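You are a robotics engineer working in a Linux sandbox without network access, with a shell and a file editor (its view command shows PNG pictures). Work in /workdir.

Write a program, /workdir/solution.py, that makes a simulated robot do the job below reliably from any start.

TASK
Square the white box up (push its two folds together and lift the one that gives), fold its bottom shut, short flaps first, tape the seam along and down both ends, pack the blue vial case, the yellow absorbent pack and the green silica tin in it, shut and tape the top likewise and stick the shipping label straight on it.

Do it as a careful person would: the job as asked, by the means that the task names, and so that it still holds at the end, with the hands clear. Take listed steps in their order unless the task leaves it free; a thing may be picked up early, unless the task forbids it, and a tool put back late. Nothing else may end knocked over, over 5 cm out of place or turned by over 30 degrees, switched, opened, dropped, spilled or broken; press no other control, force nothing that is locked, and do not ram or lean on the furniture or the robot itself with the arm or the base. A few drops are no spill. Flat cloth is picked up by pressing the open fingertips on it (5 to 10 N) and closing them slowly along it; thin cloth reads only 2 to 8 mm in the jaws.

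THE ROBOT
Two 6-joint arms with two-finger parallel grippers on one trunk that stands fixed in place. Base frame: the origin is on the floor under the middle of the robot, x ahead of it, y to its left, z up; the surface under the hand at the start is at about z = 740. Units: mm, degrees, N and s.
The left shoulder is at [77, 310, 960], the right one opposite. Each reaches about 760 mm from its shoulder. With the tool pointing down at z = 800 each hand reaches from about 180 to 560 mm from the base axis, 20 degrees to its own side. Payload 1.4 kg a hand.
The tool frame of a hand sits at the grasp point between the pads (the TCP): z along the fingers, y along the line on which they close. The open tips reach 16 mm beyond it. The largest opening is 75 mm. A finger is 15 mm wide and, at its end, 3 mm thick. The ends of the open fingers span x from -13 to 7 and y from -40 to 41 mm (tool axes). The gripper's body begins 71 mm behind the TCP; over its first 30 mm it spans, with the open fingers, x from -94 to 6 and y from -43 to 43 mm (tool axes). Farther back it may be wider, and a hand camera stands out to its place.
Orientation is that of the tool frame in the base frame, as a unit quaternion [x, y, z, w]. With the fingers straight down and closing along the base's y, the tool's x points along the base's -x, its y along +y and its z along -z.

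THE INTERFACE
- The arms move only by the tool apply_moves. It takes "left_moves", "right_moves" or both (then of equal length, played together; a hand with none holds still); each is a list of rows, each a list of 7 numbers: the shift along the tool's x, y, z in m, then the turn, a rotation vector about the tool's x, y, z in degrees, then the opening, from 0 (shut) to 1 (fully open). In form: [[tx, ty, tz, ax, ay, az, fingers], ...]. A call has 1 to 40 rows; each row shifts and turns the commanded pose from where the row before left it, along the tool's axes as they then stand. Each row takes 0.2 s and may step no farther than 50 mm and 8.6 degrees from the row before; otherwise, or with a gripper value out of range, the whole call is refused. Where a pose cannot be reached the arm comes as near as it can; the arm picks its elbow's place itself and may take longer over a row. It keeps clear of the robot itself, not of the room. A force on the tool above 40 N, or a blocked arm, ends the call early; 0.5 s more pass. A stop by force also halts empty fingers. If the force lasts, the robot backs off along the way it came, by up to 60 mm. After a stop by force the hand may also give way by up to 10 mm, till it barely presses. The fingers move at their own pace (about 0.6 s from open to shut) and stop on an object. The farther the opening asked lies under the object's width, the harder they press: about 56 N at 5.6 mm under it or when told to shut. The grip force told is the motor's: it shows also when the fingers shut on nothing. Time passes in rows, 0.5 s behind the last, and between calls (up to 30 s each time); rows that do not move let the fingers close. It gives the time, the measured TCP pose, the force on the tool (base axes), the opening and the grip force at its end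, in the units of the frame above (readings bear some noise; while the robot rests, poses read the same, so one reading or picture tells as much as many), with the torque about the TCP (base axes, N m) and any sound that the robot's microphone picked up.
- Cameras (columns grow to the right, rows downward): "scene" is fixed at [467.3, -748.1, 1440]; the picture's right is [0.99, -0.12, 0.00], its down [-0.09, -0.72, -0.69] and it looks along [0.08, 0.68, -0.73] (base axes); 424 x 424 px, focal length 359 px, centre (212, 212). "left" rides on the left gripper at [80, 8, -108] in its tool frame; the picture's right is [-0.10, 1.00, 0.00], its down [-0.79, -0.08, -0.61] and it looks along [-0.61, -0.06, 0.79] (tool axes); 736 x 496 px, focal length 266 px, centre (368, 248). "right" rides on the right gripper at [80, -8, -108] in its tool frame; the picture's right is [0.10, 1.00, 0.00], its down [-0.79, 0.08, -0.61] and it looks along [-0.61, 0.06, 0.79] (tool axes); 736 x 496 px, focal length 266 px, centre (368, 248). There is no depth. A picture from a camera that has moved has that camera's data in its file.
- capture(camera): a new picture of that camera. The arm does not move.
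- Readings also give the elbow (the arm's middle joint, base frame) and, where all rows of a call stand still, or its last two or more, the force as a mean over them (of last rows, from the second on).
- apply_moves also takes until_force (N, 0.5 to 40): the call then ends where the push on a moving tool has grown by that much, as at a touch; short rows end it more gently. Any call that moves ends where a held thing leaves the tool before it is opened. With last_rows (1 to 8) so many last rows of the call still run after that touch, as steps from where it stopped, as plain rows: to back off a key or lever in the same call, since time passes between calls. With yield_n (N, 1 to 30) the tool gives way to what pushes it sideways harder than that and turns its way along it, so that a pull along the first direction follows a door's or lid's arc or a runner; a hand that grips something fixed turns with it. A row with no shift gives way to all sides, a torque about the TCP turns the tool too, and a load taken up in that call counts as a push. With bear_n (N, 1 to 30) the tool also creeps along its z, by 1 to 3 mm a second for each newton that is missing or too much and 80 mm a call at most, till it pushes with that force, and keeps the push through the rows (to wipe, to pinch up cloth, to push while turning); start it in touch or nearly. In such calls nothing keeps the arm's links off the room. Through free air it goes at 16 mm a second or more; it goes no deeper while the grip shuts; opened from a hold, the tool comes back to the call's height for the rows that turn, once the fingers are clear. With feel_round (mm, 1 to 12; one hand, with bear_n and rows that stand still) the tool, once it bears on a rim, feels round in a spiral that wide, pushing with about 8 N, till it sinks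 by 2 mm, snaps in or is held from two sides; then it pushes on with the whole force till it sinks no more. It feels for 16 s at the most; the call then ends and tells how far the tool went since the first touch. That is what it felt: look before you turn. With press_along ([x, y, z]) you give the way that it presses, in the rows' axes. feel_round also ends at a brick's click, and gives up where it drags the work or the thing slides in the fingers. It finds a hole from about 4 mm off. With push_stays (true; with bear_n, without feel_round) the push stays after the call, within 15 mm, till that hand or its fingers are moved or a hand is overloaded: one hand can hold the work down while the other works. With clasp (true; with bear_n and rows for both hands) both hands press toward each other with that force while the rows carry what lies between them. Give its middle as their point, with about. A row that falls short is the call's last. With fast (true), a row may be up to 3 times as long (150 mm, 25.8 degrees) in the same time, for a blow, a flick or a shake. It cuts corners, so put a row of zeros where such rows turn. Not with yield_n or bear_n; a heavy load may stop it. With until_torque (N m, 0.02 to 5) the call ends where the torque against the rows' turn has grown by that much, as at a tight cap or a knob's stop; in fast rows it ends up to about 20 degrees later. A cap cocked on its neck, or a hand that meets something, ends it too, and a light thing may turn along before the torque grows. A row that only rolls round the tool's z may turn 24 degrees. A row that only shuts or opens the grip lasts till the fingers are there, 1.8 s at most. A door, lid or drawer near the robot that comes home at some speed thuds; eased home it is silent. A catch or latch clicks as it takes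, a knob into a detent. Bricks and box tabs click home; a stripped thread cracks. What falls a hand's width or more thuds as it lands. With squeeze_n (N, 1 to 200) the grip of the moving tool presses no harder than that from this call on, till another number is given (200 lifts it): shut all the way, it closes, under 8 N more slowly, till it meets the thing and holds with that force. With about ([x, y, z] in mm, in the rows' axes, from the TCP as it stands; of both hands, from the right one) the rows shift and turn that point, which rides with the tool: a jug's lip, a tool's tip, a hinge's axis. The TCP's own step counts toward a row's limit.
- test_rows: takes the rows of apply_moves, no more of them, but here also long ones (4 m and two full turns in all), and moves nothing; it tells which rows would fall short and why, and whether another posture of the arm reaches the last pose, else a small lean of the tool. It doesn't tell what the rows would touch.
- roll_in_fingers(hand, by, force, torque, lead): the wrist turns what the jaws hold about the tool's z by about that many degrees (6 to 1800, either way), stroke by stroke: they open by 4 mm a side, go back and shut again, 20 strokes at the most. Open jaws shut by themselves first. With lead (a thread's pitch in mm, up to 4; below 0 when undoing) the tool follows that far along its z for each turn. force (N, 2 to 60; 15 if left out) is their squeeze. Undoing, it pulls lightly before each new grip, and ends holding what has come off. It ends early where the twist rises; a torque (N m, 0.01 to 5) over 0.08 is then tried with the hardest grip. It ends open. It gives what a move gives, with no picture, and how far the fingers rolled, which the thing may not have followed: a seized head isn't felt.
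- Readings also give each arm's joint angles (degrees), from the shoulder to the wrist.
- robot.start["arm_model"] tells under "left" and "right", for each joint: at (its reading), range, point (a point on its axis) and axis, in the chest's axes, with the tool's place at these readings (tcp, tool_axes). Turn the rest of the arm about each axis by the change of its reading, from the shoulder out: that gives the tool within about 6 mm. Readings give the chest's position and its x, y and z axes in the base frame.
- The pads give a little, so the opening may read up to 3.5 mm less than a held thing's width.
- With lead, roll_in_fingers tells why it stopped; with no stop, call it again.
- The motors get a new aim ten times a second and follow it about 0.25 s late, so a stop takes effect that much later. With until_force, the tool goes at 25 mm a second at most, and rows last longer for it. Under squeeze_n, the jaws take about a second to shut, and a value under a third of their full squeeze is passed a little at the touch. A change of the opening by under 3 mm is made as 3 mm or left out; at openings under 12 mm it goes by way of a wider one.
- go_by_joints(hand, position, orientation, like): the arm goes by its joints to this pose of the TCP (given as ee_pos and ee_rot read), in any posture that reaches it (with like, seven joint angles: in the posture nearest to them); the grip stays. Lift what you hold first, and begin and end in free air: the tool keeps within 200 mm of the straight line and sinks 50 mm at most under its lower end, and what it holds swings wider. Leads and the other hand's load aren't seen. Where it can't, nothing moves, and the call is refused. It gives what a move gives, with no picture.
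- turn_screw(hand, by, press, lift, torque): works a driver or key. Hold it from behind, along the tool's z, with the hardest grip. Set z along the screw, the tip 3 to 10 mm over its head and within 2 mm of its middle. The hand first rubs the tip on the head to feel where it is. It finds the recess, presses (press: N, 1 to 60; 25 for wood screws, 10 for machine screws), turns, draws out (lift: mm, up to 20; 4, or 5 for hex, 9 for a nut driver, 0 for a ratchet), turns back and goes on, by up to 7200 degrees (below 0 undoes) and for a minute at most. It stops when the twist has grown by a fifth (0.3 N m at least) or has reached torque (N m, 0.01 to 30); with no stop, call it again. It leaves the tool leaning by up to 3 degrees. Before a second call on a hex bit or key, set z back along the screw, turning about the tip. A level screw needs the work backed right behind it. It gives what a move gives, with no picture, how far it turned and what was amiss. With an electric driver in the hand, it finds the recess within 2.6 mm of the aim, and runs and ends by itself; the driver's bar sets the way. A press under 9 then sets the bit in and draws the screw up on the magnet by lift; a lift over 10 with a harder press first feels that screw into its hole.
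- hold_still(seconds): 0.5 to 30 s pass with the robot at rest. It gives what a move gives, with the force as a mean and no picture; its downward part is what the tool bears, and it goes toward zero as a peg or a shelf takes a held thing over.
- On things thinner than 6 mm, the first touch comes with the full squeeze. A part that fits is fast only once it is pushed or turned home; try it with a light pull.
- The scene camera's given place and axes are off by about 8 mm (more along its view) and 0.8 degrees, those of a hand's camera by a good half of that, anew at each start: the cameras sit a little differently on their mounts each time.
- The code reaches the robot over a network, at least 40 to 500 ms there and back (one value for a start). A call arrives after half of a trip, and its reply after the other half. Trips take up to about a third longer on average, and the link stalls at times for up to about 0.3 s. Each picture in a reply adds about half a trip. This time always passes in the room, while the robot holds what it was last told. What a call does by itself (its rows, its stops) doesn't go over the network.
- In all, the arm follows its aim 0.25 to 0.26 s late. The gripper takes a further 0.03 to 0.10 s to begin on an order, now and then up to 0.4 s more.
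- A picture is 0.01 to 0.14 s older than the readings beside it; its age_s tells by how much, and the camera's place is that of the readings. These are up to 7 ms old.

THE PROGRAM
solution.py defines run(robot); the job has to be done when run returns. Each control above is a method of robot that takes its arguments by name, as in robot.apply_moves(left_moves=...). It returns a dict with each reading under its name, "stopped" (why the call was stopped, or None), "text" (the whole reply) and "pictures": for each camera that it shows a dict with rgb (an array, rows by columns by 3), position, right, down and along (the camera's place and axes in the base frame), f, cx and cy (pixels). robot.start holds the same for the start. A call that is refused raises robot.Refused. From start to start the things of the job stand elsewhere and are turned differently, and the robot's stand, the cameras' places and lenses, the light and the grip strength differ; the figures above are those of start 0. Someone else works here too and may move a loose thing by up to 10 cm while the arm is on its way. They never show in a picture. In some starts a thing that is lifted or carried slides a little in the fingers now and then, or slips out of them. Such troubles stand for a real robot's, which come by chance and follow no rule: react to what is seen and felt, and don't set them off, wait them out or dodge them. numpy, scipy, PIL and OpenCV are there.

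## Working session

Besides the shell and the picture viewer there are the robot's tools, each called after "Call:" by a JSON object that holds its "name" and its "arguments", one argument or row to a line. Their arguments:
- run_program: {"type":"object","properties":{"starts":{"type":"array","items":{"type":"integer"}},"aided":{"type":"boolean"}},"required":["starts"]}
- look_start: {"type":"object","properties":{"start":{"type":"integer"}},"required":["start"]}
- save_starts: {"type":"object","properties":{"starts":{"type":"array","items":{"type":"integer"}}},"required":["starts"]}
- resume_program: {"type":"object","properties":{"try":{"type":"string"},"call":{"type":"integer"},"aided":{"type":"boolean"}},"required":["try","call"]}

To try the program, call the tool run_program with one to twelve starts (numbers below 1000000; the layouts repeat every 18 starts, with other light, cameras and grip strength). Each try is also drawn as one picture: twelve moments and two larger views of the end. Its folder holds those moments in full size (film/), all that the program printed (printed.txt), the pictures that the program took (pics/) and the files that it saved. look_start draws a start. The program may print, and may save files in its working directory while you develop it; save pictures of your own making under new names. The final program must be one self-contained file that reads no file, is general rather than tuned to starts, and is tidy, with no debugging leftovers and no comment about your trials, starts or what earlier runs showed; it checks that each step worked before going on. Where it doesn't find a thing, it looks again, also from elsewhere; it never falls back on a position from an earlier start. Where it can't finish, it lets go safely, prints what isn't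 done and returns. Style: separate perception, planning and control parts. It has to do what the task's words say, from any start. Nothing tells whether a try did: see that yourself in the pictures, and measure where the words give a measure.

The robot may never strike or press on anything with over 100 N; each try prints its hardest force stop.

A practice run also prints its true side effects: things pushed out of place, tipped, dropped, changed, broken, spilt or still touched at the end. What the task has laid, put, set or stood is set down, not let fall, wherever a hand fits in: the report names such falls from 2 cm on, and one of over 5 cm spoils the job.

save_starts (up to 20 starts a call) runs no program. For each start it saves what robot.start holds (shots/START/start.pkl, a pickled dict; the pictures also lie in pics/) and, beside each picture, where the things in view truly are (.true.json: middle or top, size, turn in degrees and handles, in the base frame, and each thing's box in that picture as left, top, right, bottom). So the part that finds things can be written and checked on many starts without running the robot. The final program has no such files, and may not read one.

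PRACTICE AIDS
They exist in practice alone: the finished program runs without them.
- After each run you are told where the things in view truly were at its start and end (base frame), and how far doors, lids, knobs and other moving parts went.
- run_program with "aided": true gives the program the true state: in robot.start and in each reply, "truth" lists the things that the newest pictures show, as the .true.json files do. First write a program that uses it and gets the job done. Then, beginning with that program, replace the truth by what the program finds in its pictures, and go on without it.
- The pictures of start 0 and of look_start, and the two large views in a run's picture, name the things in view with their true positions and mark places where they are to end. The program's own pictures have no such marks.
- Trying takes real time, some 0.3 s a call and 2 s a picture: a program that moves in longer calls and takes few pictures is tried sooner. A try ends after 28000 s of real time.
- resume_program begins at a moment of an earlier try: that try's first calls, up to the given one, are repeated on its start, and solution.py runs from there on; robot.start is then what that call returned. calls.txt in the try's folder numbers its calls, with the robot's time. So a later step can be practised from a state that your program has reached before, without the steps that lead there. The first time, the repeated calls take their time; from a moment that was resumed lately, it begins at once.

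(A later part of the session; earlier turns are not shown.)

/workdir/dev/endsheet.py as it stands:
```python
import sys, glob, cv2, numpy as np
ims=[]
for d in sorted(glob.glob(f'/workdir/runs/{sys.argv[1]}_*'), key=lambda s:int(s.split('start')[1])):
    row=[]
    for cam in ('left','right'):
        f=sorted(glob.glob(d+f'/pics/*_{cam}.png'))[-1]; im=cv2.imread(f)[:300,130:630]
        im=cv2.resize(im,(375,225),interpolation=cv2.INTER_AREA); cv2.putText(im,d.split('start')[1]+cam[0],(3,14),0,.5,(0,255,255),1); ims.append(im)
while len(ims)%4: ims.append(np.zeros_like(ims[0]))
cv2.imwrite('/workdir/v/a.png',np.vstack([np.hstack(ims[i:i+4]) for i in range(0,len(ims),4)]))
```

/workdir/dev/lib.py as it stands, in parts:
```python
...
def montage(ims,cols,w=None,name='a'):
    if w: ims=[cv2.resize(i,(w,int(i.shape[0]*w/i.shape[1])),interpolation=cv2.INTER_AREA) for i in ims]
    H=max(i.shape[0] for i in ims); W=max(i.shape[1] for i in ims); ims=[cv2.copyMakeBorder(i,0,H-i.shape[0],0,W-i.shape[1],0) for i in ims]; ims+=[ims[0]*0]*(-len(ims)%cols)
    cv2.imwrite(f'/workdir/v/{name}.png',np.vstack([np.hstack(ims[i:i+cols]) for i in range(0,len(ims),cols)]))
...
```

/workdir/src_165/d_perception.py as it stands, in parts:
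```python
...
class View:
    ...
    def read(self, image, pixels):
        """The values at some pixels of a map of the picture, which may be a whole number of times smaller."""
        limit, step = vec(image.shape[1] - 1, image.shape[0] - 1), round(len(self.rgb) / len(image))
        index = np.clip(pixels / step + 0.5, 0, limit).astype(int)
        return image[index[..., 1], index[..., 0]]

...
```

View /workdir/runs/165_start184/film.png

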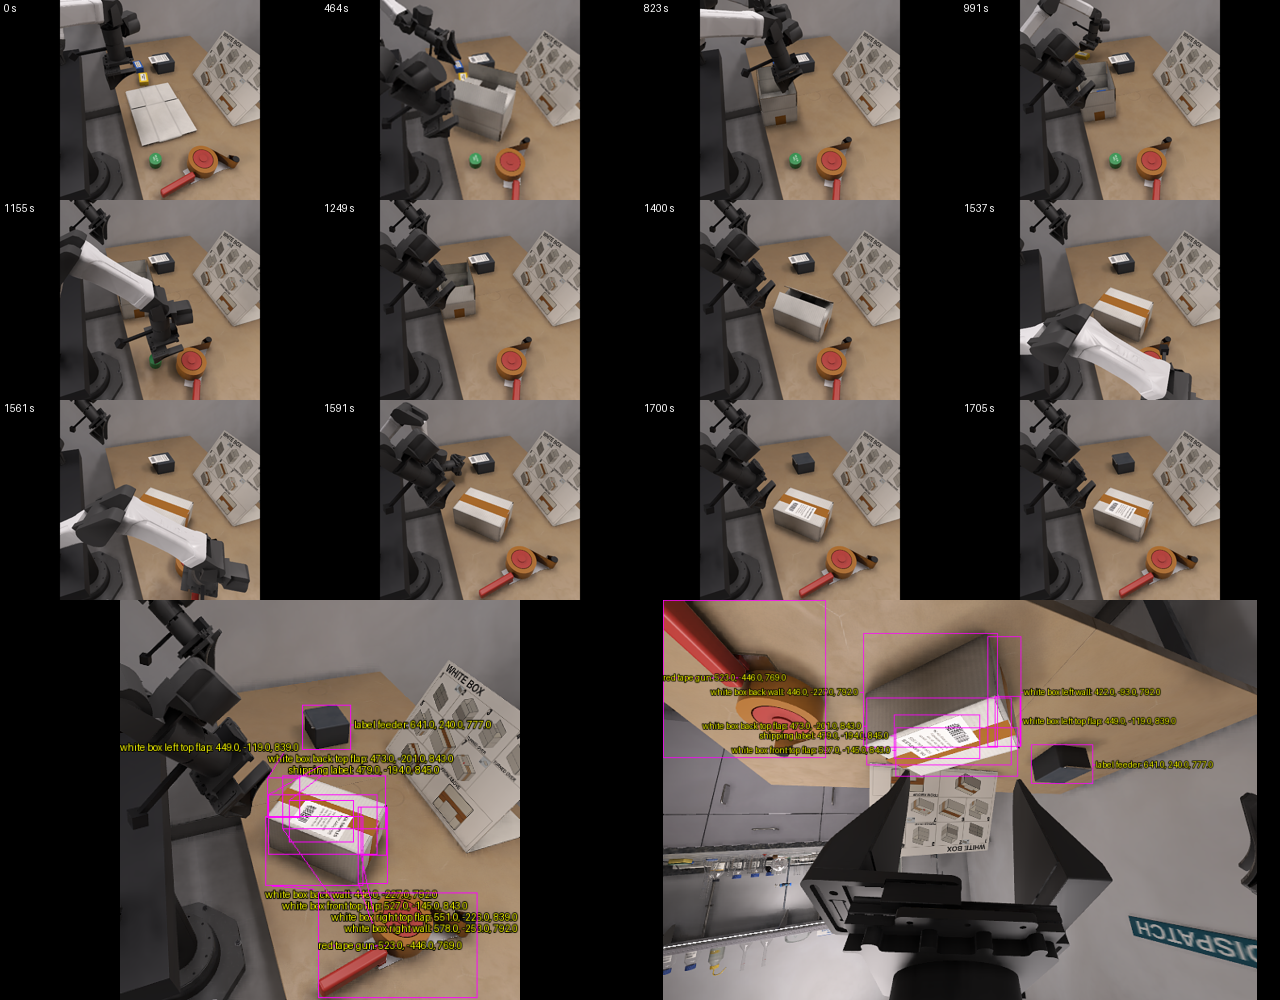

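Call:
{"name": "run_program", "arguments": {
  "starts": [189,190,191,192,193,194,195,196,197,202]
}}

```text
start 189: the program ran to its end; ended at 1337 s after 699 calls; force stops 0; side effects: none; picture: runs/166_start189/film.png
truly, at the start (base frame, mm): white box middle [469.0, -30.0, 742.0], turned -100.0 degrees; blue vial case middle [522.0, 163.0, 759.0], turned -77.0 degrees; white box inside top [425.0, -23.0, 818.0], turned -100.0 degrees; yellow absorbent pack middle [420.0, 164.0, 755.0], turned -8.0 degrees; green silica tin middle [500.0, -321.0, 758.0], turned -121.0 degrees; shipping label middle [586.0, 293.0, 815.0], turned -76.0 degrees; white box back bottom flap middle [356.0, -163.0, 751.0], turned to 0.0 degrees (shut 90.0, open 0.0); white box front bottom flap middle [382.0, -15.0, 742.0], turned to 0.0 degrees (shut 90.0, open 0.0); white box right bottom flap middle [354.0, -198.0, 744.0], turned to -0.0 degrees (shut 90.0, open 0.0); white box left bottom flap middle [392.0, 19.0, 748.0], turned to 0.0 degrees (shut 90.0, open 0.0); white box back wall middle [444.0, -178.0, 751.0], turned to 178.0 degrees (shut 90.0, open 0.0); white box right wall middle [438.0, -213.0, 744.0], turned to 2.0 degrees (shut 90.0, open 0.0); white box left wall middle [475.0, 4.0, 748.0], turned to 2.0 degrees (shut 90.0, open 0.0); white box back top flap middle [531.0, -193.0, 751.0], turned to 0.0 degrees (shut 90.0, open 0.0); white box front top flap middle [557.0, -46.0, 742.0], turned to 0.0 degrees (shut 90.0, open 0.0); white box left top flap middle [559.0, -10.0, 748.0], turned to 0.0 degrees (shut 90.0, open 0.0)
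truly, at the end (base frame, mm): white box middle [546.0, -107.0, 792.0], turned -44.0 degrees; shipping label middle [472.0, -184.0, 845.0], turned -133.0 degrees; white box back top flap middle [468.0, -192.0, 843.0], turned to 90.3 degrees (shut 90.0, open 0.0); white box left top flap middle [441.0, -112.0, 839.0], turned to 90.0 degrees (shut 90.0, open 0.0); white box back wall middle [441.0, -220.0, 792.0], turned to 91.3 degrees (shut 90.0, open 0.0); white box left wall middle [413.0, -86.0, 792.0], turned to 88.7 degrees (shut 90.0, open 0.0); white box front top flap middle [519.0, -134.0, 843.0], turned to 90.3 degrees (shut 90.0, open 0.0); white box right top flap middle [546.0, -215.0, 839.0], turned to 90.0 degrees (shut 90.0, open 0.0); white box right wall middle [574.0, -241.0, 792.0], turned to 88.7 degrees (shut 90.0, open 0.0); label feeder middle [611.0, 299.0, 777.0], turned -76.0 degrees; red tape gun middle [561.0, -491.0, 769.0], turned 8.0 degrees
truly, parts that move: white box back bottom flap turns from 90 (shut) to 0 (open) degrees: 0 at the start, -1.5 to 90.3 on the way, 90 at the end; white box front bottom flap turns from 90 (shut) to 0 (open) degrees: 0 at the start, -1.5 to 90.3 on the way, 90 at the end; white box right bottom flap turns from 90 (shut) to 0 (open) degrees: -0 at the start, -0 to 135.2 on the way, 89.7 at the end; white box left bottom flap turns from 90 (shut) to 0 (open) degrees: 0 at the start, -1.9 to 151.6 on the way, 89.7 at the end; white box back wall turns from 90 (shut) to 0 (open) degrees: 178 at the start, 45 to 178 on the way, 91.3 at the end; white box right wall turns from 90 (shut) to 0 (open) degrees: 2 at the start, 2 to 135 on the way, 88.7 at the end; white box left wall turns from 90 (shut)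 to 0 (open) degrees: 2 at the start, 2 to 135 on the way, 88.7 at the end; white box back top flap turns from 90 (shut) to 0 (open) degrees: 0 at the start, 0 to 90.3 on the way, 90.3 at the end
A try failed, as a move was stopped: stopped in row 9 (right hand): the held thing left the tool; the commanded pose is now the measured one.
The box is packed, taped and labelled.

start 190: the program ran to its end; ended at 1348 s after 658 calls; force stops 0; side effects: none; picture: runs/166_start190/film.png
truly, at the start (base frame, mm): blue vial case middle [511.0, 359.0, 759.0], turned 153.0 degrees; white box inside top [504.0, 69.0, 818.0], turned -111.0 degrees; yellow absorbent pack middle [439.0, 251.0, 755.0], turned 165.0 degrees; green silica tin middle [420.0, -279.0, 758.0], turned -77.0 degrees; shipping label middle [726.0, 295.0, 815.0], turned -93.0 degrees; white box back bottom flap middle [410.0, -56.0, 751.0], turned to 0.0 degrees (shut 90.0, open 0.0); white box right bottom flap middle [401.0, -90.0, 744.0], turned to -0.0 degrees (shut 90.0, open 0.0); white box back wall middle [493.0, -87.0, 751.0], turned to 178.0 degrees (shut 90.0, open 0.0); white box right wall middle [481.0, -120.0, 744.0], turned to 2.0 degrees (shut 90.0, open 0.0); white box left bottom flap middle [478.0, 116.0, 748.0], turned to 0.0 degrees (shut 90.0, open 0.0); white box front bottom flap middle [462.0, 84.0, 742.0], turned to 0.0 degrees (shut 90.0, open 0.0); white box left wall middle [558.0, 86.0, 748.0], turned to 2.0 degrees (shut 90.0, open 0.0); white box right top flap middle [560.0, -150.0, 744.0], turned to -0.0 degrees (shut 90.0, open 0.0); white box back top flap middle [576.0, -119.0, 751.0], turned to 0.0 degrees (shut 90.0, open 0.0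); white box front top flap middle [629.0, 22.0, 742.0], turned to 0.0 degrees (shut 90.0, open 0.0); white box left top flap middle [638.0, 56.0, 748.0], turned to 0.0 degrees (shut 90.0, open 0.0)
truly, at the end (base frame, mm): white box middle [557.0, -140.0, 792.0], turned -48.0 degrees; shipping label middle [480.0, -215.0, 845.0], turned -138.0 degrees; white box back top flap middle [473.0, -219.0, 843.0], turned to 90.3 degrees (shut 90.0, open 0.0); white box left top flap middle [451.0, -138.0, 839.0], turned to 90.0 degrees (shut 90.0, open 0.0); white box back wall middle [445.0, -245.0, 792.0], turned to 90.8 degrees (shut 90.0, open 0.0); white box left wall middle [425.0, -110.0, 792.0], turned to 89.2 degrees (shut 90.0, open 0.0); white box front top flap middle [529.0, -166.0, 843.0], turned to 90.2 degrees (shut 90.0, open 0.0); white box right top flap middle [550.0, -247.0, 839.0], turned to 90.0 degrees (shut 90.0, open 0.0); white box back bottom flap middle [473.0, -219.0, 742.0], turned to 90.0 degrees (shut 90.0, open 0.0); white box right wall middle [576.0, -275.0, 792.0], turned to 89.2 degrees (shut 90.0, open 0.0); red tape gun middle [642.0, -375.0, 769.0], turned -6.0 degrees
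truly, parts that move: white box back bottom flap turns from 90 (shut) to 0 (open) degrees: 0 at the start, -1.4 to 90.3 on the way, 90 at the end; white box right bottom flap turns from 90 (shut) to 0 (open) degrees: -0 at the start, -0.3 to 134.6 on the way, 89.7 at the end; white box back wall turns from 90 (shut) to 0 (open) degrees: 178 at the start, 45 to 178 on the way, 90.8 at the end; white box right wall turns from 90 (shut) to 0 (open) degrees: 2 at the start, 2 to 135 on the way, 89.2 at the end; white box left bottom flap turns from 90 (shut) to 0 (open) degrees: 0 at the start, 0 to 147.2 on the way, 89.7 at the end; white box front bottom flap turns from 90 (shut) to 0 (open) degrees: 0 at the start, -1.5 to 90.3 on the way, 90 at the end; white box left wall turns from 90 (shut) to 0 (open) degrees: 2 at the start, 2 to 135 on the way, 89.2 at the end; white box right top flap turns from 90 (shut) to 0 (open) degrees: -0 at the start, -1 to 134.8 on the way, 90 at the end
A try failed, as the tape has not taken hold on the end wall.
The box is packed, taped and labelled.

start 191: the program ran to its end; ended at 1566 s after 674 calls; force stops 0; side effects: none; picture: runs/166_start191/film.png
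truly, at the start (base frame, mm): white box middle [522.0, 157.0, 742.0], turned -80.0 degrees; blue vial case middle [495.0, 439.0, 759.0], turned -166.0 degrees; white box inside top [478.0, 149.0, 818.0], turned -80.0 degrees; yellow absorbent pack middle [380.0, 366.0, 755.0], turned -58.0 degrees; green silica tin middle [520.0, -168.0, 758.0], turned -86.0 degrees; shipping label middle [627.0, 423.0, 815.0], turned -80.0 degrees; white box back bottom flap middle [462.0, -6.0, 751.0], turned to 0.0 degrees (shut 90.0, open 0.0); white box right bottom flap middle [472.0, -40.0, 744.0], turned to -0.0 degrees (shut 90.0, open 0.0); white box front bottom flap middle [435.0, 141.0, 742.0], turned to 0.0 degrees (shut 90.0, open 0.0); white box left bottom flap middle [432.0, 176.0, 748.0], turned to 0.0 degrees (shut 90.0, open 0.0); white box back wall middle [549.0, 10.0, 751.0], turned to 178.0 degrees (shut 90.0, open 0.0); white box left wall middle [516.0, 192.0, 748.0], turned to 2.0 degrees (shut 90.0, open 0.0); white box back top flap middle [637.0, 26.0, 751.0], turned to 0.0 degrees (shut 90.0, open 0.0); white box front top flap middle [610.0, 173.0, 742.0], turned to 0.0 degrees (shut 90.0, open 0.0); white box left top flap middle [599.0, 207.0, 748.0], turned to 0.0 degrees (shut 90.0, open 0.0)
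truly, at the end (base frame, mm): white box middle [543.0, -9.0, 792.0], turned -65.0 degrees; shipping label middle [445.0, -58.0, 845.0], turned -154.0 degrees; white box back top flap middle [439.0, -59.0, 843.0], turned to 90.3 degrees (shut 90.0, open 0.0); white box back wall middle [404.0, -75.0, 792.0], turned to 90.2 degrees (shut 90.0, open 0.0); white box left top flap middle [442.0, 24.0, 839.0], turned to 90.0 degrees (shut 90.0, open 0.0); white box left wall middle [425.0, 59.0, 792.0], turned to 89.8 degrees (shut 90.0, open 0.0); white box right top flap middle [505.0, -109.0, 839.0], turned to 90.0 degrees (shut 90.0, open 0.0); white box right wall middle [521.0, -143.0, 792.0], turned to 89.8 degrees (shut 90.0, open 0.0); white box front top flap middle [508.0, -26.0, 843.0], turned to 90.2 degrees (shut 90.0, open 0.0); white box back bottom flap middle [439.0, -59.0, 742.0], turned to 90.0 degrees (shut 90.0, open 0.0); red tape gun middle [567.0, -305.0, 769.0], turned 20.0 degrees
truly, parts that move: white box back bottom flap turns from 90 (shut) to 0 (open) degrees: 0 at the start, -1.5 to 90.3 on the way, 90 at the end; white box right bottom flap turns from 90 (shut) to 0 (open) degrees: -0 at the start, -0.9 to 134.5 on the way, 89.7 at the end; white box front bottom flap turns from 90 (shut) to 0 (open) degrees: 0 at the start, -1.5 to 90.3 on the way, 90 at the end; white box left bottom flap turns from 90 (shut) to 0 (open) degrees: 0 at the start, -0.3 to 148.8 on the way, 89.7 at the end; white box back wall turns from 90 (shut) to 0 (open) degrees: 178 at the start, 46.9 to 178 on the way, 90.2 at the end; white box left wall turns from 90 (shut) to 0 (open) degrees: 2 at the start, 2 to 133.1 on the way, 89.8 at the end; white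 box back top flap turns from 90 (shut) to 0 (open) degrees: 0 at the start, 0 to 90.3 on the way, 90.3 at the end; white box front top flap turns from 90 (shut) to 0 (open) degrees: 0 at the start, -4.8 to 90.3 on the way, 90.2 at the end
The box is packed, taped and labelled.

start 192: the program ran to its end; ended at 1330 s after 637 calls; force stops 0; side effects: none; picture: runs/166_start192/film.png
truly, at the start (base frame, mm): white box middle [445.0, -75.0, 742.0], turned -90.0 degrees; blue vial case middle [428.0, 196.0, 759.0], turned 84.0 degrees; white box inside top [400.0, -75.0, 818.0], turned -90.0 degrees; yellow absorbent pack middle [333.0, 262.0, 755.0], turned -173.0 degrees; green silica tin middle [350.0, -415.0, 758.0], turned -90.0 degrees; shipping label middle [565.0, 190.0, 815.0], turned -90.0 degrees; white box back bottom flap middle [356.0, -225.0, 751.0], turned to 0.0 degrees (shut 90.0, open 0.0); white box front bottom flap middle [356.0, -75.0, 742.0], turned to 0.0 degrees (shut 90.0, open 0.0); white box left bottom flap middle [360.0, -40.0, 748.0], turned to 0.0 degrees (shut 90.0, open 0.0); white box right bottom flap middle [360.0, -260.0, 744.0], turned to -0.0 degrees (shut 90.0, open 0.0); white box back wall middle [445.0, -225.0, 751.0], turned to 178.0 degrees (shut 90.0, open 0.0); white box left wall middle [445.0, -40.0, 748.0], turned to 2.0 degrees (shut 90.0, open 0.0); white box right wall middle [445.0, -260.0, 744.0], turned to 2.0 degrees (shut 90.0, open 0.0); label feeder middle [591.0, 190.0, 777.0], turned -90.0 degrees; white box back top flap middle [534.0, -225.0, 751.0], turned to 0.0 degrees (shut 90.0, open 0.0); white box front top flap middle [534.0, -75.0, 742.0], turned to 0.0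 degrees (shut 90.0, open 0.0)
truly, at the end (base frame, mm): white box middle [565.0, -126.0, 792.0], turned -46.0 degrees; shipping label middle [492.0, -199.0, 845.0], turned -135.0 degrees; white box back top flap middle [484.0, -208.0, 843.0], turned to 90.3 degrees (shut 90.0, open 0.0); white box left top flap middle [460.0, -127.0, 839.0], turned to 89.9 degrees (shut 90.0, open 0.0); white box back wall middle [457.0, -234.0, 792.0], turned to 90.8 degrees (shut 90.0, open 0.0); white box left wall middle [433.0, -100.0, 792.0], turned to 89.2 degrees (shut 90.0, open 0.0); white box front top flap middle [538.0, -152.0, 843.0], turned to 90.2 degrees (shut 90.0, open 0.0); white box right top flap middle [562.0, -233.0, 839.0], turned to 89.9 degrees (shut 90.0, open 0.0); white box back bottom flap middle [484.0, -208.0, 742.0], turned to 90.0 degrees (shut 90.0, open 0.0); white box right wall middle [589.0, -260.0, 792.0], turned to 89.2 degrees (shut 90.0, open 0.0); label feeder middle [591.0, 190.0, 777.0], turned -90.0 degrees; red tape gun middle [475.0, -495.0, 769.0], turned 11.0 degrees
truly, parts that move: white box back bottom flap turns from 90 (shut) to 0 (open) degrees: 0 at the start, -1.3 to 90.3 on the way, 90 at the end; white box front bottom flap turns from 90 (shut) to 0 (open) degrees: 0 at the start, -1.5 to 90.3 on the way, 90 at the end; white box left bottom flap turns from 90 (shut) to 0 (open) degrees: 0 at the start, -1.2 to 151.1 on the way, 89.7 at the end; white box right bottom flap turns from 90 (shut) to 0 (open) degrees: -0 at the start, -1.3 to 133.4 on the way, 89.7 at the end; white box back wall turns from 90 (shut) to 0 (open) degrees: 178 at the start, 46.4 to 178 on the way, 90.8 at the end; white box left wall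 turns from 90 (shut) to 0 (open) degrees: 2 at the start, 2 to 133.6 on the way, 89.2 at the end; white box right wall turns from 90 (shut) to 0 (open) degrees: 2 at the start, 2 to 90.2 on the way, 89.2 at the end; white box back top flap turns from 90 (shut) to 0 (open) degrees: 0 at the start, 0 to 90.3 on the way, 90.3 at the end
The box is packed, taped and labelled.

start 193: the program ran to its end; ended at 1376 s after 637 calls; force stops 0; side effects: none; picture: runs/166_start193/film.png
truly, at the start (base frame, mm): blue vial case middle [506.0, 449.0, 759.0], turned 71.0 degrees; white box inside top [402.0, 160.0, 818.0], turned -92.0 degrees; yellow absorbent pack middle [381.0, 355.0, 755.0], turned 88.0 degrees; green silica tin middle [397.0, -228.0, 758.0], turned -85.0 degrees; shipping label middle [638.0, 315.0, 815.0], turned -94.0 degrees; white box back bottom flap middle [351.0, 12.0, 751.0], turned to 0.0 degrees (shut 90.0, open 0.0); white box left bottom flap middle [363.0, 197.0, 748.0], turned to 0.0 degrees (shut 90.0, open 0.0); white box front bottom flap middle [358.0, 162.0, 742.0], turned to 0.0 degrees (shut 90.0, open 0.0); white box back wall middle [440.0, 8.0, 751.0], turned to 178.0 degrees (shut 90.0, open 0.0); white box left wall middle [448.0, 193.0, 748.0], turned to 2.0 degrees (shut 90.0, open 0.0); white box left top flap middle [533.0, 190.0, 748.0], turned to 0.0 degrees (shut 90.0, open 0.0); white box back top flap middle [529.0, 5.0, 751.0], turned to 0.0 degrees (shut 90.0, open 0.0); white box front top flap middle [535.0, 154.0, 742.0], turned to 0.0 degrees (shut 90.0, open 0.0); label feeder middle [663.0, 313.0, 777.0], turned -94.0 degrees
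truly, at the end (base frame, mm): white box middle [548.0, -8.0, 792.0], turned -64.0 degrees; shipping label middle [450.0, -56.0, 845.0], turned -154.0 degrees; white box back top flap middle [445.0, -61.0, 843.0], turned to 90.3 degrees (shut 90.0, open 0.0); white box back wall middle [411.0, -78.0, 792.0], turned to 91.0 degrees (shut 90.0, open 0.0); white box right top flap middle [511.0, -110.0, 839.0], turned to 89.9 degrees (shut 90.0, open 0.0); white box left top flap middle [447.0, 23.0, 839.0], turned to 89.9 degrees (shut 90.0, open 0.0); white box left wall middle [430.0, 57.0, 792.0], turned to 89.0 degrees (shut 90.0, open 0.0); white box right wall middle [528.0, -144.0, 792.0], turned to 89.0 degrees (shut 90.0, open 0.0); white box front top flap middle [513.0, -25.0, 843.0], turned to 90.2 degrees (shut 90.0, open 0.0); white box back bottom flap middle [445.0, -61.0, 742.0], turned to 90.0 degrees (shut 90.0, open 0.0); red tape gun middle [577.0, -277.0, 769.0], turned 27.0 degrees; label feeder middle [663.0, 313.0, 777.0], turned -94.0 degrees
truly, parts that move: white box back bottom flap turns from 90 (shut) to 0 (open) degrees: 0 at the start, -1.5 to 90.3 on the way, 90 at the end; white box left bottom flap turns from 90 (shut) to 0 (open) degrees: 0 at the start, -0.8 to 152.5 on the way, 89.7 at the end; white box front bottom flap turns from 90 (shut) to 0 (open) degrees: 0 at the start, -1.5 to 90.3 on the way, 90 at the end; white box back wall turns from 90 (shut) to 0 (open) degrees: 178 at the start, 46.9 to 178 on the way, 91 at the end; white box left wall turns from 90 (shut) to 0 (open) degrees: 2 at the start, 2 to 133.1 on the way, 89 at the end; white box left top flap turns from 90 (shut) to 0 (open) degrees: 0 at the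 start, -1.5 to 149.9 on the way, 89.9 at the end; white box back top flap turns from 90 (shut) to 0 (open) degrees: 0 at the start, 0 to 90.3 on the way, 90.3 at the end; white box front top flap turns from 90 (shut) to 0 (open) degrees: 0 at the start, -4.4 to 90.3 on the way, 90.2 at the end
The box is packed, taped and labelled.

start 194: the program ran to its end; ended at 1766 s after 696 calls; force stops 0; side effects: none; picture: runs/166_start194/film.png
truly, at the start (base frame, mm): white box middle [455.0, -44.0, 742.0], turned -83.0 degrees; blue vial case middle [514.0, 340.0, 759.0], turned 24.0 degrees; white box inside top [410.0, -49.0, 818.0], turned -83.0 degrees; yellow absorbent pack middle [352.0, 200.0, 755.0], turned -90.0 degrees; green silica tin middle [313.0, -320.0, 758.0], turned -84.0 degrees; shipping label middle [446.0, 176.0, 815.0], turned -99.0 degrees; label feeder middle [472.0, 172.0, 777.0], turned -99.0 degrees; white box back bottom flap middle [384.0, -203.0, 751.0], turned to 0.0 degrees (shut 90.0, open 0.0); white box front bottom flap middle [366.0, -55.0, 742.0], turned to 0.0 degrees (shut 90.0, open 0.0); white box left bottom flap middle [366.0, -19.0, 748.0], turned to 0.0 degrees (shut 90.0, open 0.0); white box right bottom flap middle [392.0, -238.0, 744.0], turned to -0.0 degrees (shut 90.0, open 0.0); white box back wall middle [472.0, -193.0, 751.0], turned to 178.0 degrees (shut 90.0, open 0.0); white box left wall middle [451.0, -9.0, 748.0], turned to 2.0 degrees (shut 90.0, open 0.0); white box right wall middle [476.0, -228.0, 744.0], turned to 2.0 degrees (shut 90.0, open 0.0); white box left top flap middle [535.0, 0.0, 748.0], turned to 0.0 degrees (shut 90.0, open 0.0); white box back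 top flap middle [560.0, -183.0, 751.0], turned to 0.0 degrees (shut 90.0, open 0.0)
truly, at the end (base frame, mm): white box middle [549.0, -125.0, 792.0], turned -45.0 degrees; shipping label middle [470.0, -204.0, 845.0], turned -136.0 degrees; white box back top flap middle [469.0, -208.0, 843.0], turned to 90.3 degrees (shut 90.0, open 0.0); white box left top flap middle [444.0, -127.0, 839.0], turned to 90.0 degrees (shut 90.0, open 0.0); white box back wall middle [442.0, -235.0, 792.0], turned to 91.2 degrees (shut 90.0, open 0.0); white box left wall middle [417.0, -100.0, 792.0], turned to 88.8 degrees (shut 90.0, open 0.0); label feeder middle [472.0, 172.0, 777.0], turned -99.0 degrees; white box front top flap middle [522.0, -151.0, 843.0], turned to 90.3 degrees (shut 90.0, open 0.0); white box right top flap middle [546.0, -233.0, 839.0], turned to 90.0 degrees (shut 90.0, open 0.0); white box right wall middle [574.0, -259.0, 792.0], turned to 88.8 degrees (shut 90.0, open 0.0); red tape gun middle [563.0, -462.0, 769.0], turned -6.0 degrees
truly, parts that move: white box back bottom flap turns from 90 (shut) to 0 (open) degrees: 0 at the start, -1 to 90.3 on the way, 90 at the end; white box front bottom flap turns from 90 (shut) to 0 (open) degrees: 0 at the start, 0 to 90.3 on the way, 90 at the end; white box left bottom flap turns from 90 (shut) to 0 (open) degrees: 0 at the start, -0.5 to 152.2 on the way, 89.7 at the end; white box right bottom flap turns from 90 (shut) to 0 (open) degrees: -0 at the start, -0.1 to 132.4 on the way, 89.7 at the end; white box back wall turns from 90 (shut) to 0 (open) degrees: 178 at the start, 46.2 to 178 on the way, 91.2 at the end; white box left wall turns from 90 (shut) to 0 (open) degrees: 2 at the start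, 2 to 133.8 on the way, 88.8 at the end; white box right wall turns from 90 (shut) to 0 (open) degrees: 2 at the start, 2 to 133.8 on the way, 88.8 at the end; white box left top flap turns from 90 (shut) to 0 (open) degrees: 0 at the start, -2.6 to 149.7 on the way, 90 at the end
A try failed, as the tape gun has slid in the fingers.
The box is packed, taped and labelled.

start 195: the program ran to its end; ended at 1783 s after 736 calls; force stops 0; side effects: none; picture: runs/166_start195/film.png
truly, at the start (base frame, mm): white box middle [445.0, 125.0, 742.0], turned -90.0 degrees; blue vial case middle [632.0, 219.0, 759.0], turned 148.0 degrees; white box inside top [400.0, 125.0, 818.0], turned -90.0 degrees; yellow absorbent pack middle [339.0, 291.0, 755.0], turned -93.0 degrees; green silica tin middle [350.0, -215.0, 758.0], turned -90.0 degrees; shipping label middle [565.0, 390.0, 815.0], turned -90.0 degrees; white box left bottom flap middle [360.0, 160.0, 748.0], turned to 0.0 degrees (shut 90.0, open 0.0); white box back bottom flap middle [356.0, -25.0, 751.0], turned to 0.0 degrees (shut 90.0, open 0.0); white box right bottom flap middle [360.0, -60.0, 744.0], turned to -0.0 degrees (shut 90.0, open 0.0); white box front bottom flap middle [356.0, 125.0, 742.0], turned to 0.0 degrees (shut 90.0, open 0.0); white box left wall middle [445.0, 160.0, 748.0], turned to 2.0 degrees (shut 90.0, open 0.0); white box back wall middle [445.0, -25.0, 751.0], turned to 178.0 degrees (shut 90.0, open 0.0); white box right wall middle [445.0, -60.0, 744.0], turned to 2.0 degrees (shut 90.0, open 0.0); white box left top flap middle [530.0, 160.0, 748.0], turned to 0.0 degrees (shut 90.0, open 0.0); white box front top flap middle [534.0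, 125.0, 742.0], turned to 0.0 degrees (shut 90.0, open 0.0); white box back top flap middle [534.0, -25.0, 751.0], turned to 0.0 degrees (shut 90.0, open 0.0)
truly, at the end (base frame, mm): white box middle [557.0, -66.0, 792.0], turned -35.0 degrees; shipping label middle [499.0, -151.0, 845.0], turned -125.0 degrees; white box back top flap middle [493.0, -162.0, 843.0], turned to 90.2 degrees (shut 90.0, open 0.0); white box left top flap middle [454.0, -87.0, 839.0], turned to 89.9 degrees (shut 90.0, open 0.0); white box back wall middle [472.0, -193.0, 792.0], turned to 90.8 degrees (shut 90.0, open 0.0); white box left wall middle [422.0, -66.0, 792.0], turned to 89.2 degrees (shut 90.0, open 0.0); white box front top flap middle [536.0, -97.0, 843.0], turned to 90.2 degrees (shut 90.0, open 0.0); red tape gun middle [470.0, -302.0, 769.0], turned 10.0 degrees; white box right top flap middle [575.0, -172.0, 839.0], turned to 89.9 degrees (shut 90.0, open 0.0); white box right wall middle [606.0, -193.0, 792.0], turned to 89.2 degrees (shut 90.0, open 0.0); label feeder middle [591.0, 390.0, 777.0], turned -90.0 degrees
truly, parts that move: white box left bottom flap turns from 90 (shut) to 0 (open) degrees: 0 at the start, -0.5 to 151.5 on the way, 89.7 at the end; white box back bottom flap turns from 90 (shut) to 0 (open) degrees: 0 at the start, -1.5 to 90.3 on the way, 90 at the end; white box right bottom flap turns from 90 (shut) to 0 (open) degrees: -0 at the start, -0 to 134.1 on the way, 89.7 at the end; white box front bottom flap turns from 90 (shut) to 0 (open) degrees: 0 at the start, -1.5 to 90.3 on the way, 90 at the end; white box left wall turns from 90 (shut) to 0 (open) degrees: 2 at the start, 2 to 132.7 on the way, 89.2 at the end; white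 box back wall turns from 90 (shut) to 0 (open) degrees: 178 at the start, 47.3 to 178 on the way, 90.8 at the end; white box right wall turns from 90 (shut) to 0 (open) degrees: 2 at the start, 2 to 89.8 on the way, 89.2 at the end; white box left top flap turns from 90 (shut) to 0 (open) degrees: 0 at the start, -0.5 to 149.6 on the way, 89.9 at the end
The box is packed, taped and labelled.

start 196: the program ran to its end; ended at 1414 s after 674 calls; force stops 0; side effects: none; picture: runs/166_start196/film.png
truly, at the start (base frame, mm): blue vial case middle [437.0, 341.0, 759.0], turned -73.0 degrees; white box inside top [447.0, -62.0, 818.0], turned -107.0 degrees; yellow absorbent pack middle [385.0, 146.0, 755.0], turned 150.0 degrees; green silica tin middle [390.0, -367.0, 758.0], turned -58.0 degrees; shipping label middle [706.0, 212.0, 815.0], turned -106.0 degrees; white box back bottom flap middle [360.0, -193.0, 751.0], turned to 0.0 degrees (shut 90.0, open 0.0); white box left bottom flap middle [419.0, -17.0, 748.0], turned to 0.0 degrees (shut 90.0, open 0.0); white box right bottom flap middle [354.0, -227.0, 744.0], turned to -0.0 degrees (shut 90.0, open 0.0); white box front bottom flap middle [404.0, -49.0, 742.0], turned to 0.0 degrees (shut 90.0, open 0.0); white box back wall middle [445.0, -219.0, 751.0], turned to 178.0 degrees (shut 90.0, open 0.0); white box right wall middle [435.0, -252.0, 744.0], turned to 2.0 degrees (shut 90.0, open 0.0); white box left wall middle [500.0, -42.0, 748.0], turned to 2.0 degrees (shut 90.0, open 0.0); white box back top flap middle [530.0, -245.0, 751.0], turned to 0.0 degrees (shut 90.0, open 0.0); white box right top flap middle [516.0, -277.0, 744.0], turned to -0.0 degrees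 (shut 90.0, open 0.0); white box front top flap middle [574.0, -102.0, 742.0], turned to 0.0 degrees (shut 90.0, open 0.0); white box left top flap middle [581.0, -67.0, 748.0], turned to 0.0 degrees (shut 90.0, open 0.0)
truly, at the end (base frame, mm): white box middle [550.0, -124.0, 792.0], turned -46.0 degrees; shipping label middle [470.0, -199.0, 845.0], turned -138.0 degrees; white box back top flap middle [467.0, -204.0, 843.0], turned to 90.3 degrees (shut 90.0, open 0.0); white box left top flap middle [444.0, -124.0, 839.0], turned to 90.0 degrees (shut 90.0, open 0.0); white box back wall middle [439.0, -230.0, 792.0], turned to 90.5 degrees (shut 90.0, open 0.0); white box left wall middle [417.0, -96.0, 792.0], turned to 89.5 degrees (shut 90.0, open 0.0); white box front top flap middle [522.0, -150.0, 843.0], turned to 90.3 degrees (shut 90.0, open 0.0); white box right top flap middle [545.0, -231.0, 839.0], turned to 90.0 degrees (shut 90.0, open 0.0); white box right wall middle [571.0, -258.0, 792.0], turned to 89.5 degrees (shut 90.0, open 0.0)
truly, parts that move: white box back bottom flap turns from 90 (shut) to 0 (open) degrees: 0 at the start, -1.4 to 90.3 on the way, 90 at the end; white box left bottom flap turns from 90 (shut) to 0 (open) degrees: 0 at the start, -0.6 to 150.8 on the way, 89.7 at the end; white box right bottom flap turns from 90 (shut) to 0 (open) degrees: -0 at the start, -1 to 134.4 on the way, 89.7 at the end; white box front bottom flap turns from 90 (shut) to 0 (open) degrees: 0 at the start, 0 to 90.3 on the way, 90 at the end; white box back wall turns from 90 (shut) to 0 (open) degrees: 178 at the start, 45 to 178 on the way, 90.5 at the end; white box right wall turns from 90 (shut) to 0 (open) degrees: 2 at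 the start, 2 to 135 on the way, 89.5 at the end; white box left wall turns from 90 (shut) to 0 (open) degrees: 2 at the start, 2 to 135 on the way, 89.5 at the end; white box back top flap turns from 90 (shut) to 0 (open) degrees: 0 at the start, -0.2 to 90.3 on the way, 90.3 at the end
The box is packed, taped and labelled.

start 197: the program ran to its end; ended at 1386 s after 651 calls; force stops 0; side effects: none; picture: runs/166_start197/film.png
truly, at the start (base frame, mm): white box middle [447.0, -57.0, 742.0], turned -103.0 degrees; blue vial case middle [435.0, 223.0, 759.0], turned -177.0 degrees; white box inside top [404.0, -47.0, 818.0], turned -103.0 degrees; yellow absorbent pack middle [318.0, 228.0, 755.0], turned -69.0 degrees; green silica tin middle [348.0, -351.0, 758.0], turned -92.0 degrees; shipping label middle [570.0, 182.0, 815.0], turned -77.0 degrees; white box back bottom flap middle [328.0, -183.0, 751.0], turned to 0.0 degrees (shut 90.0, open 0.0); white box right bottom flap middle [324.0, -219.0, 744.0], turned to -0.0 degrees (shut 90.0, open 0.0); white box front bottom flap middle [361.0, -37.0, 742.0], turned to 0.0 degrees (shut 90.0, open 0.0); white box back wall middle [414.0, -203.0, 751.0], turned to 178.0 degrees (shut 90.0, open 0.0); white box left bottom flap middle [372.0, -4.0, 748.0], turned to 0.0 degrees (shut 90.0, open 0.0); white box right wall middle [407.0, -237.0, 744.0], turned to 2.0 degrees (shut 90.0, open 0.0); white box left wall middle [455.0, -22.0, 748.0], turned to 2.0 degrees (shut 90.0, open 0.0); white box back top flap middle [501.0, -222.0, 751.0], turned to 0.0 degrees (shut 90.0, open 0.0); white box right top flap middle [490.0, -256.0, 744.0], turned to -0.0 degrees (shut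 90.0, open 0.0); white box front top flap middle [534.0, -76.0, 742.0], turned to 0.0 degrees (shut 90.0, open 0.0)
truly, at the end (base frame, mm): white box middle [563.0, -115.0, 792.0], turned -44.0 degrees; shipping label middle [493.0, -193.0, 845.0], turned -134.0 degrees; white box back top flap middle [485.0, -200.0, 843.0], turned to 90.3 degrees (shut 90.0, open 0.0); white box left top flap middle [458.0, -120.0, 839.0], turned to 90.0 degrees (shut 90.0, open 0.0); white box back wall middle [459.0, -228.0, 792.0], turned to 91.1 degrees (shut 90.0, open 0.0); white box left wall middle [430.0, -94.0, 792.0], turned to 88.9 degrees (shut 90.0, open 0.0); white box front top flap middle [536.0, -143.0, 843.0], turned to 90.3 degrees (shut 90.0, open 0.0); white box right top flap middle [564.0, -223.0, 839.0], turned to 90.0 degrees (shut 90.0, open 0.0); white box right wall middle [592.0, -249.0, 792.0], turned to 88.9 degrees (shut 90.0, open 0.0); label feeder middle [596.0, 188.0, 777.0], turned -77.0 degrees; red tape gun middle [541.0, -431.0, 769.0], turned 5.0 degrees
truly, parts that move: white box back bottom flap turns from 90 (shut) to 0 (open) degrees: 0 at the start, -1.4 to 90.3 on the way, 90 at the end; white box right bottom flap turns from 90 (shut) to 0 (open) degrees: -0 at the start, -0.3 to 133.1 on the way, 89.7 at the end; white box front bottom flap turns from 90 (shut) to 0 (open) degrees: 0 at the start, -0.4 to 90.3 on the way, 90 at the end; white box back wall turns from 90 (shut) to 0 (open) degrees: 178 at the start, 48.1 to 178 on the way, 91.1 at the end; white box left bottom flap turns from 90 (shut) to 0 (open) degrees: 0 at the start, -0.6 to 152.3 on the way, 89.8 at the end; white box right wall turns from 90 (shut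) to 0 (open) degrees: 2 at the start, 2 to 90.3 on the way, 88.9 at the end; white box left wall turns from 90 (shut) to 0 (open) degrees: 2 at the start, 2 to 131.9 on the way, 88.9 at the end; white box back top flap turns from 90 (shut) to 0 (open) degrees: 0 at the start, 0 to 90.3 on the way, 90.3 at the end
The box is packed, taped and labelled.

start 202: the program ran to its end; ended at 1510 s after 663 calls; force stops 0; side effects: none; picture: runs/166_start202/film.png
truly, at the start (base frame, mm): white box middle [495.0, -25.0, 742.0], turned -90.0 degrees; blue vial case middle [490.0, 277.0, 759.0], turned 91.0 degrees; white box inside top [450.0, -25.0, 818.0], turned -90.0 degrees; yellow absorbent pack middle [490.0, 149.0, 755.0], turned -100.0 degrees; green silica tin middle [400.0, -365.0, 758.0], turned -90.0 degrees; shipping label middle [615.0, 240.0, 815.0], turned -90.0 degrees; red tape gun middle [529.0, -446.0, 769.0], turned 10.0 degrees; white box right bottom flap middle [410.0, -210.0, 744.0], turned to -0.0 degrees (shut 90.0, open 0.0); white box back bottom flap middle [406.0, -175.0, 751.0], turned to 0.0 degrees (shut 90.0, open 0.0); white box back wall middle [495.0, -175.0, 751.0], turned to 178.0 degrees (shut 90.0, open 0.0)
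truly, at the end (base frame, mm): white box middle [555.0, -120.0, 792.0], turned -48.0 degrees; shipping label middle [478.0, -194.0, 845.0], turned -139.0 degrees; white box back top flap middle [472.0, -201.0, 843.0], turned to 90.3 degrees (shut 90.0, open 0.0); white box left top flap middle [451.0, -117.0, 839.0], turned to 90.0 degrees (shut 90.0, open 0.0); white box back wall middle [444.0, -226.0, 792.0], turned to 92.1 degrees (shut 90.0, open 0.0); white box left wall middle [425.0, -90.0, 792.0], turned to 87.9 degrees (shut 90.0, open 0.0); white box front top flap middle [526.0, -145.0, 843.0], turned to 90.3 degrees (shut 90.0, open 0.0); white box back bottom flap middle [472.0, -201.0, 742.0], turned to 90.0 degrees (shut 90.0, open 0.0); label feeder middle [641.0, 240.0, 777.0], turned -90.0 degrees; red tape gun middle [528.0, -445.0, 769.0], turned 9.0 degrees
truly, parts that move: white box right bottom flap turns from 90 (shut) to 0 (open) degrees: -0 at the start, -2.6 to 136.9 on the way, 89.7 at the end; white box back bottom flap turns from 90 (shut) to 0 (open) degrees: 0 at the start, -1.5 to 90.3 on the way, 90 at the end; white box back wall turns from 90 (shut) to 0 (open) degrees: 178 at the start, 46.7 to 178 on the way, 92.1 at the end; white box left bottom flap turns from 90 (shut) to 0 (open) degrees: 0 at the start, -0.9 to 153.5 on the way, 89.8 at the end; white box front bottom flap turns from 90 (shut) to 0 (open) degrees: 0 at the start, -1.5 to 90.3 on the way, 90 at the end; white box left wall turns from 90 (shut) to 0 (open) degrees: 2 at the start, 2 to 133.3 on the way, 87.9 at the end; white box left top flap turns from 90 (shut) to 0 (open) degrees: 0 at the start, -1.7 to 153.6 on the way, 90 at the end; white box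 back top flap turns from 90 (shut) to 0 (open) degrees: 0 at the start, 0 to 90.3 on the way, 90.3 at the end
The box is packed, taped and labelled.
```

```bash
cd /workdir && export OMP_NUM_THREADS=1 && python dev/endsheet.py 166 && cp v/a.png v/end.png && cat > dev/t.py <<'E'
exec(open('/workdir/dev/lib.py').read())
montage([cv2.imread(f'/workdir/runs/166_start{s}/film.png')[:600] for s in (189,190,194)],1,name='b')
E
python dev/t.py
```

```text
(no output)
```

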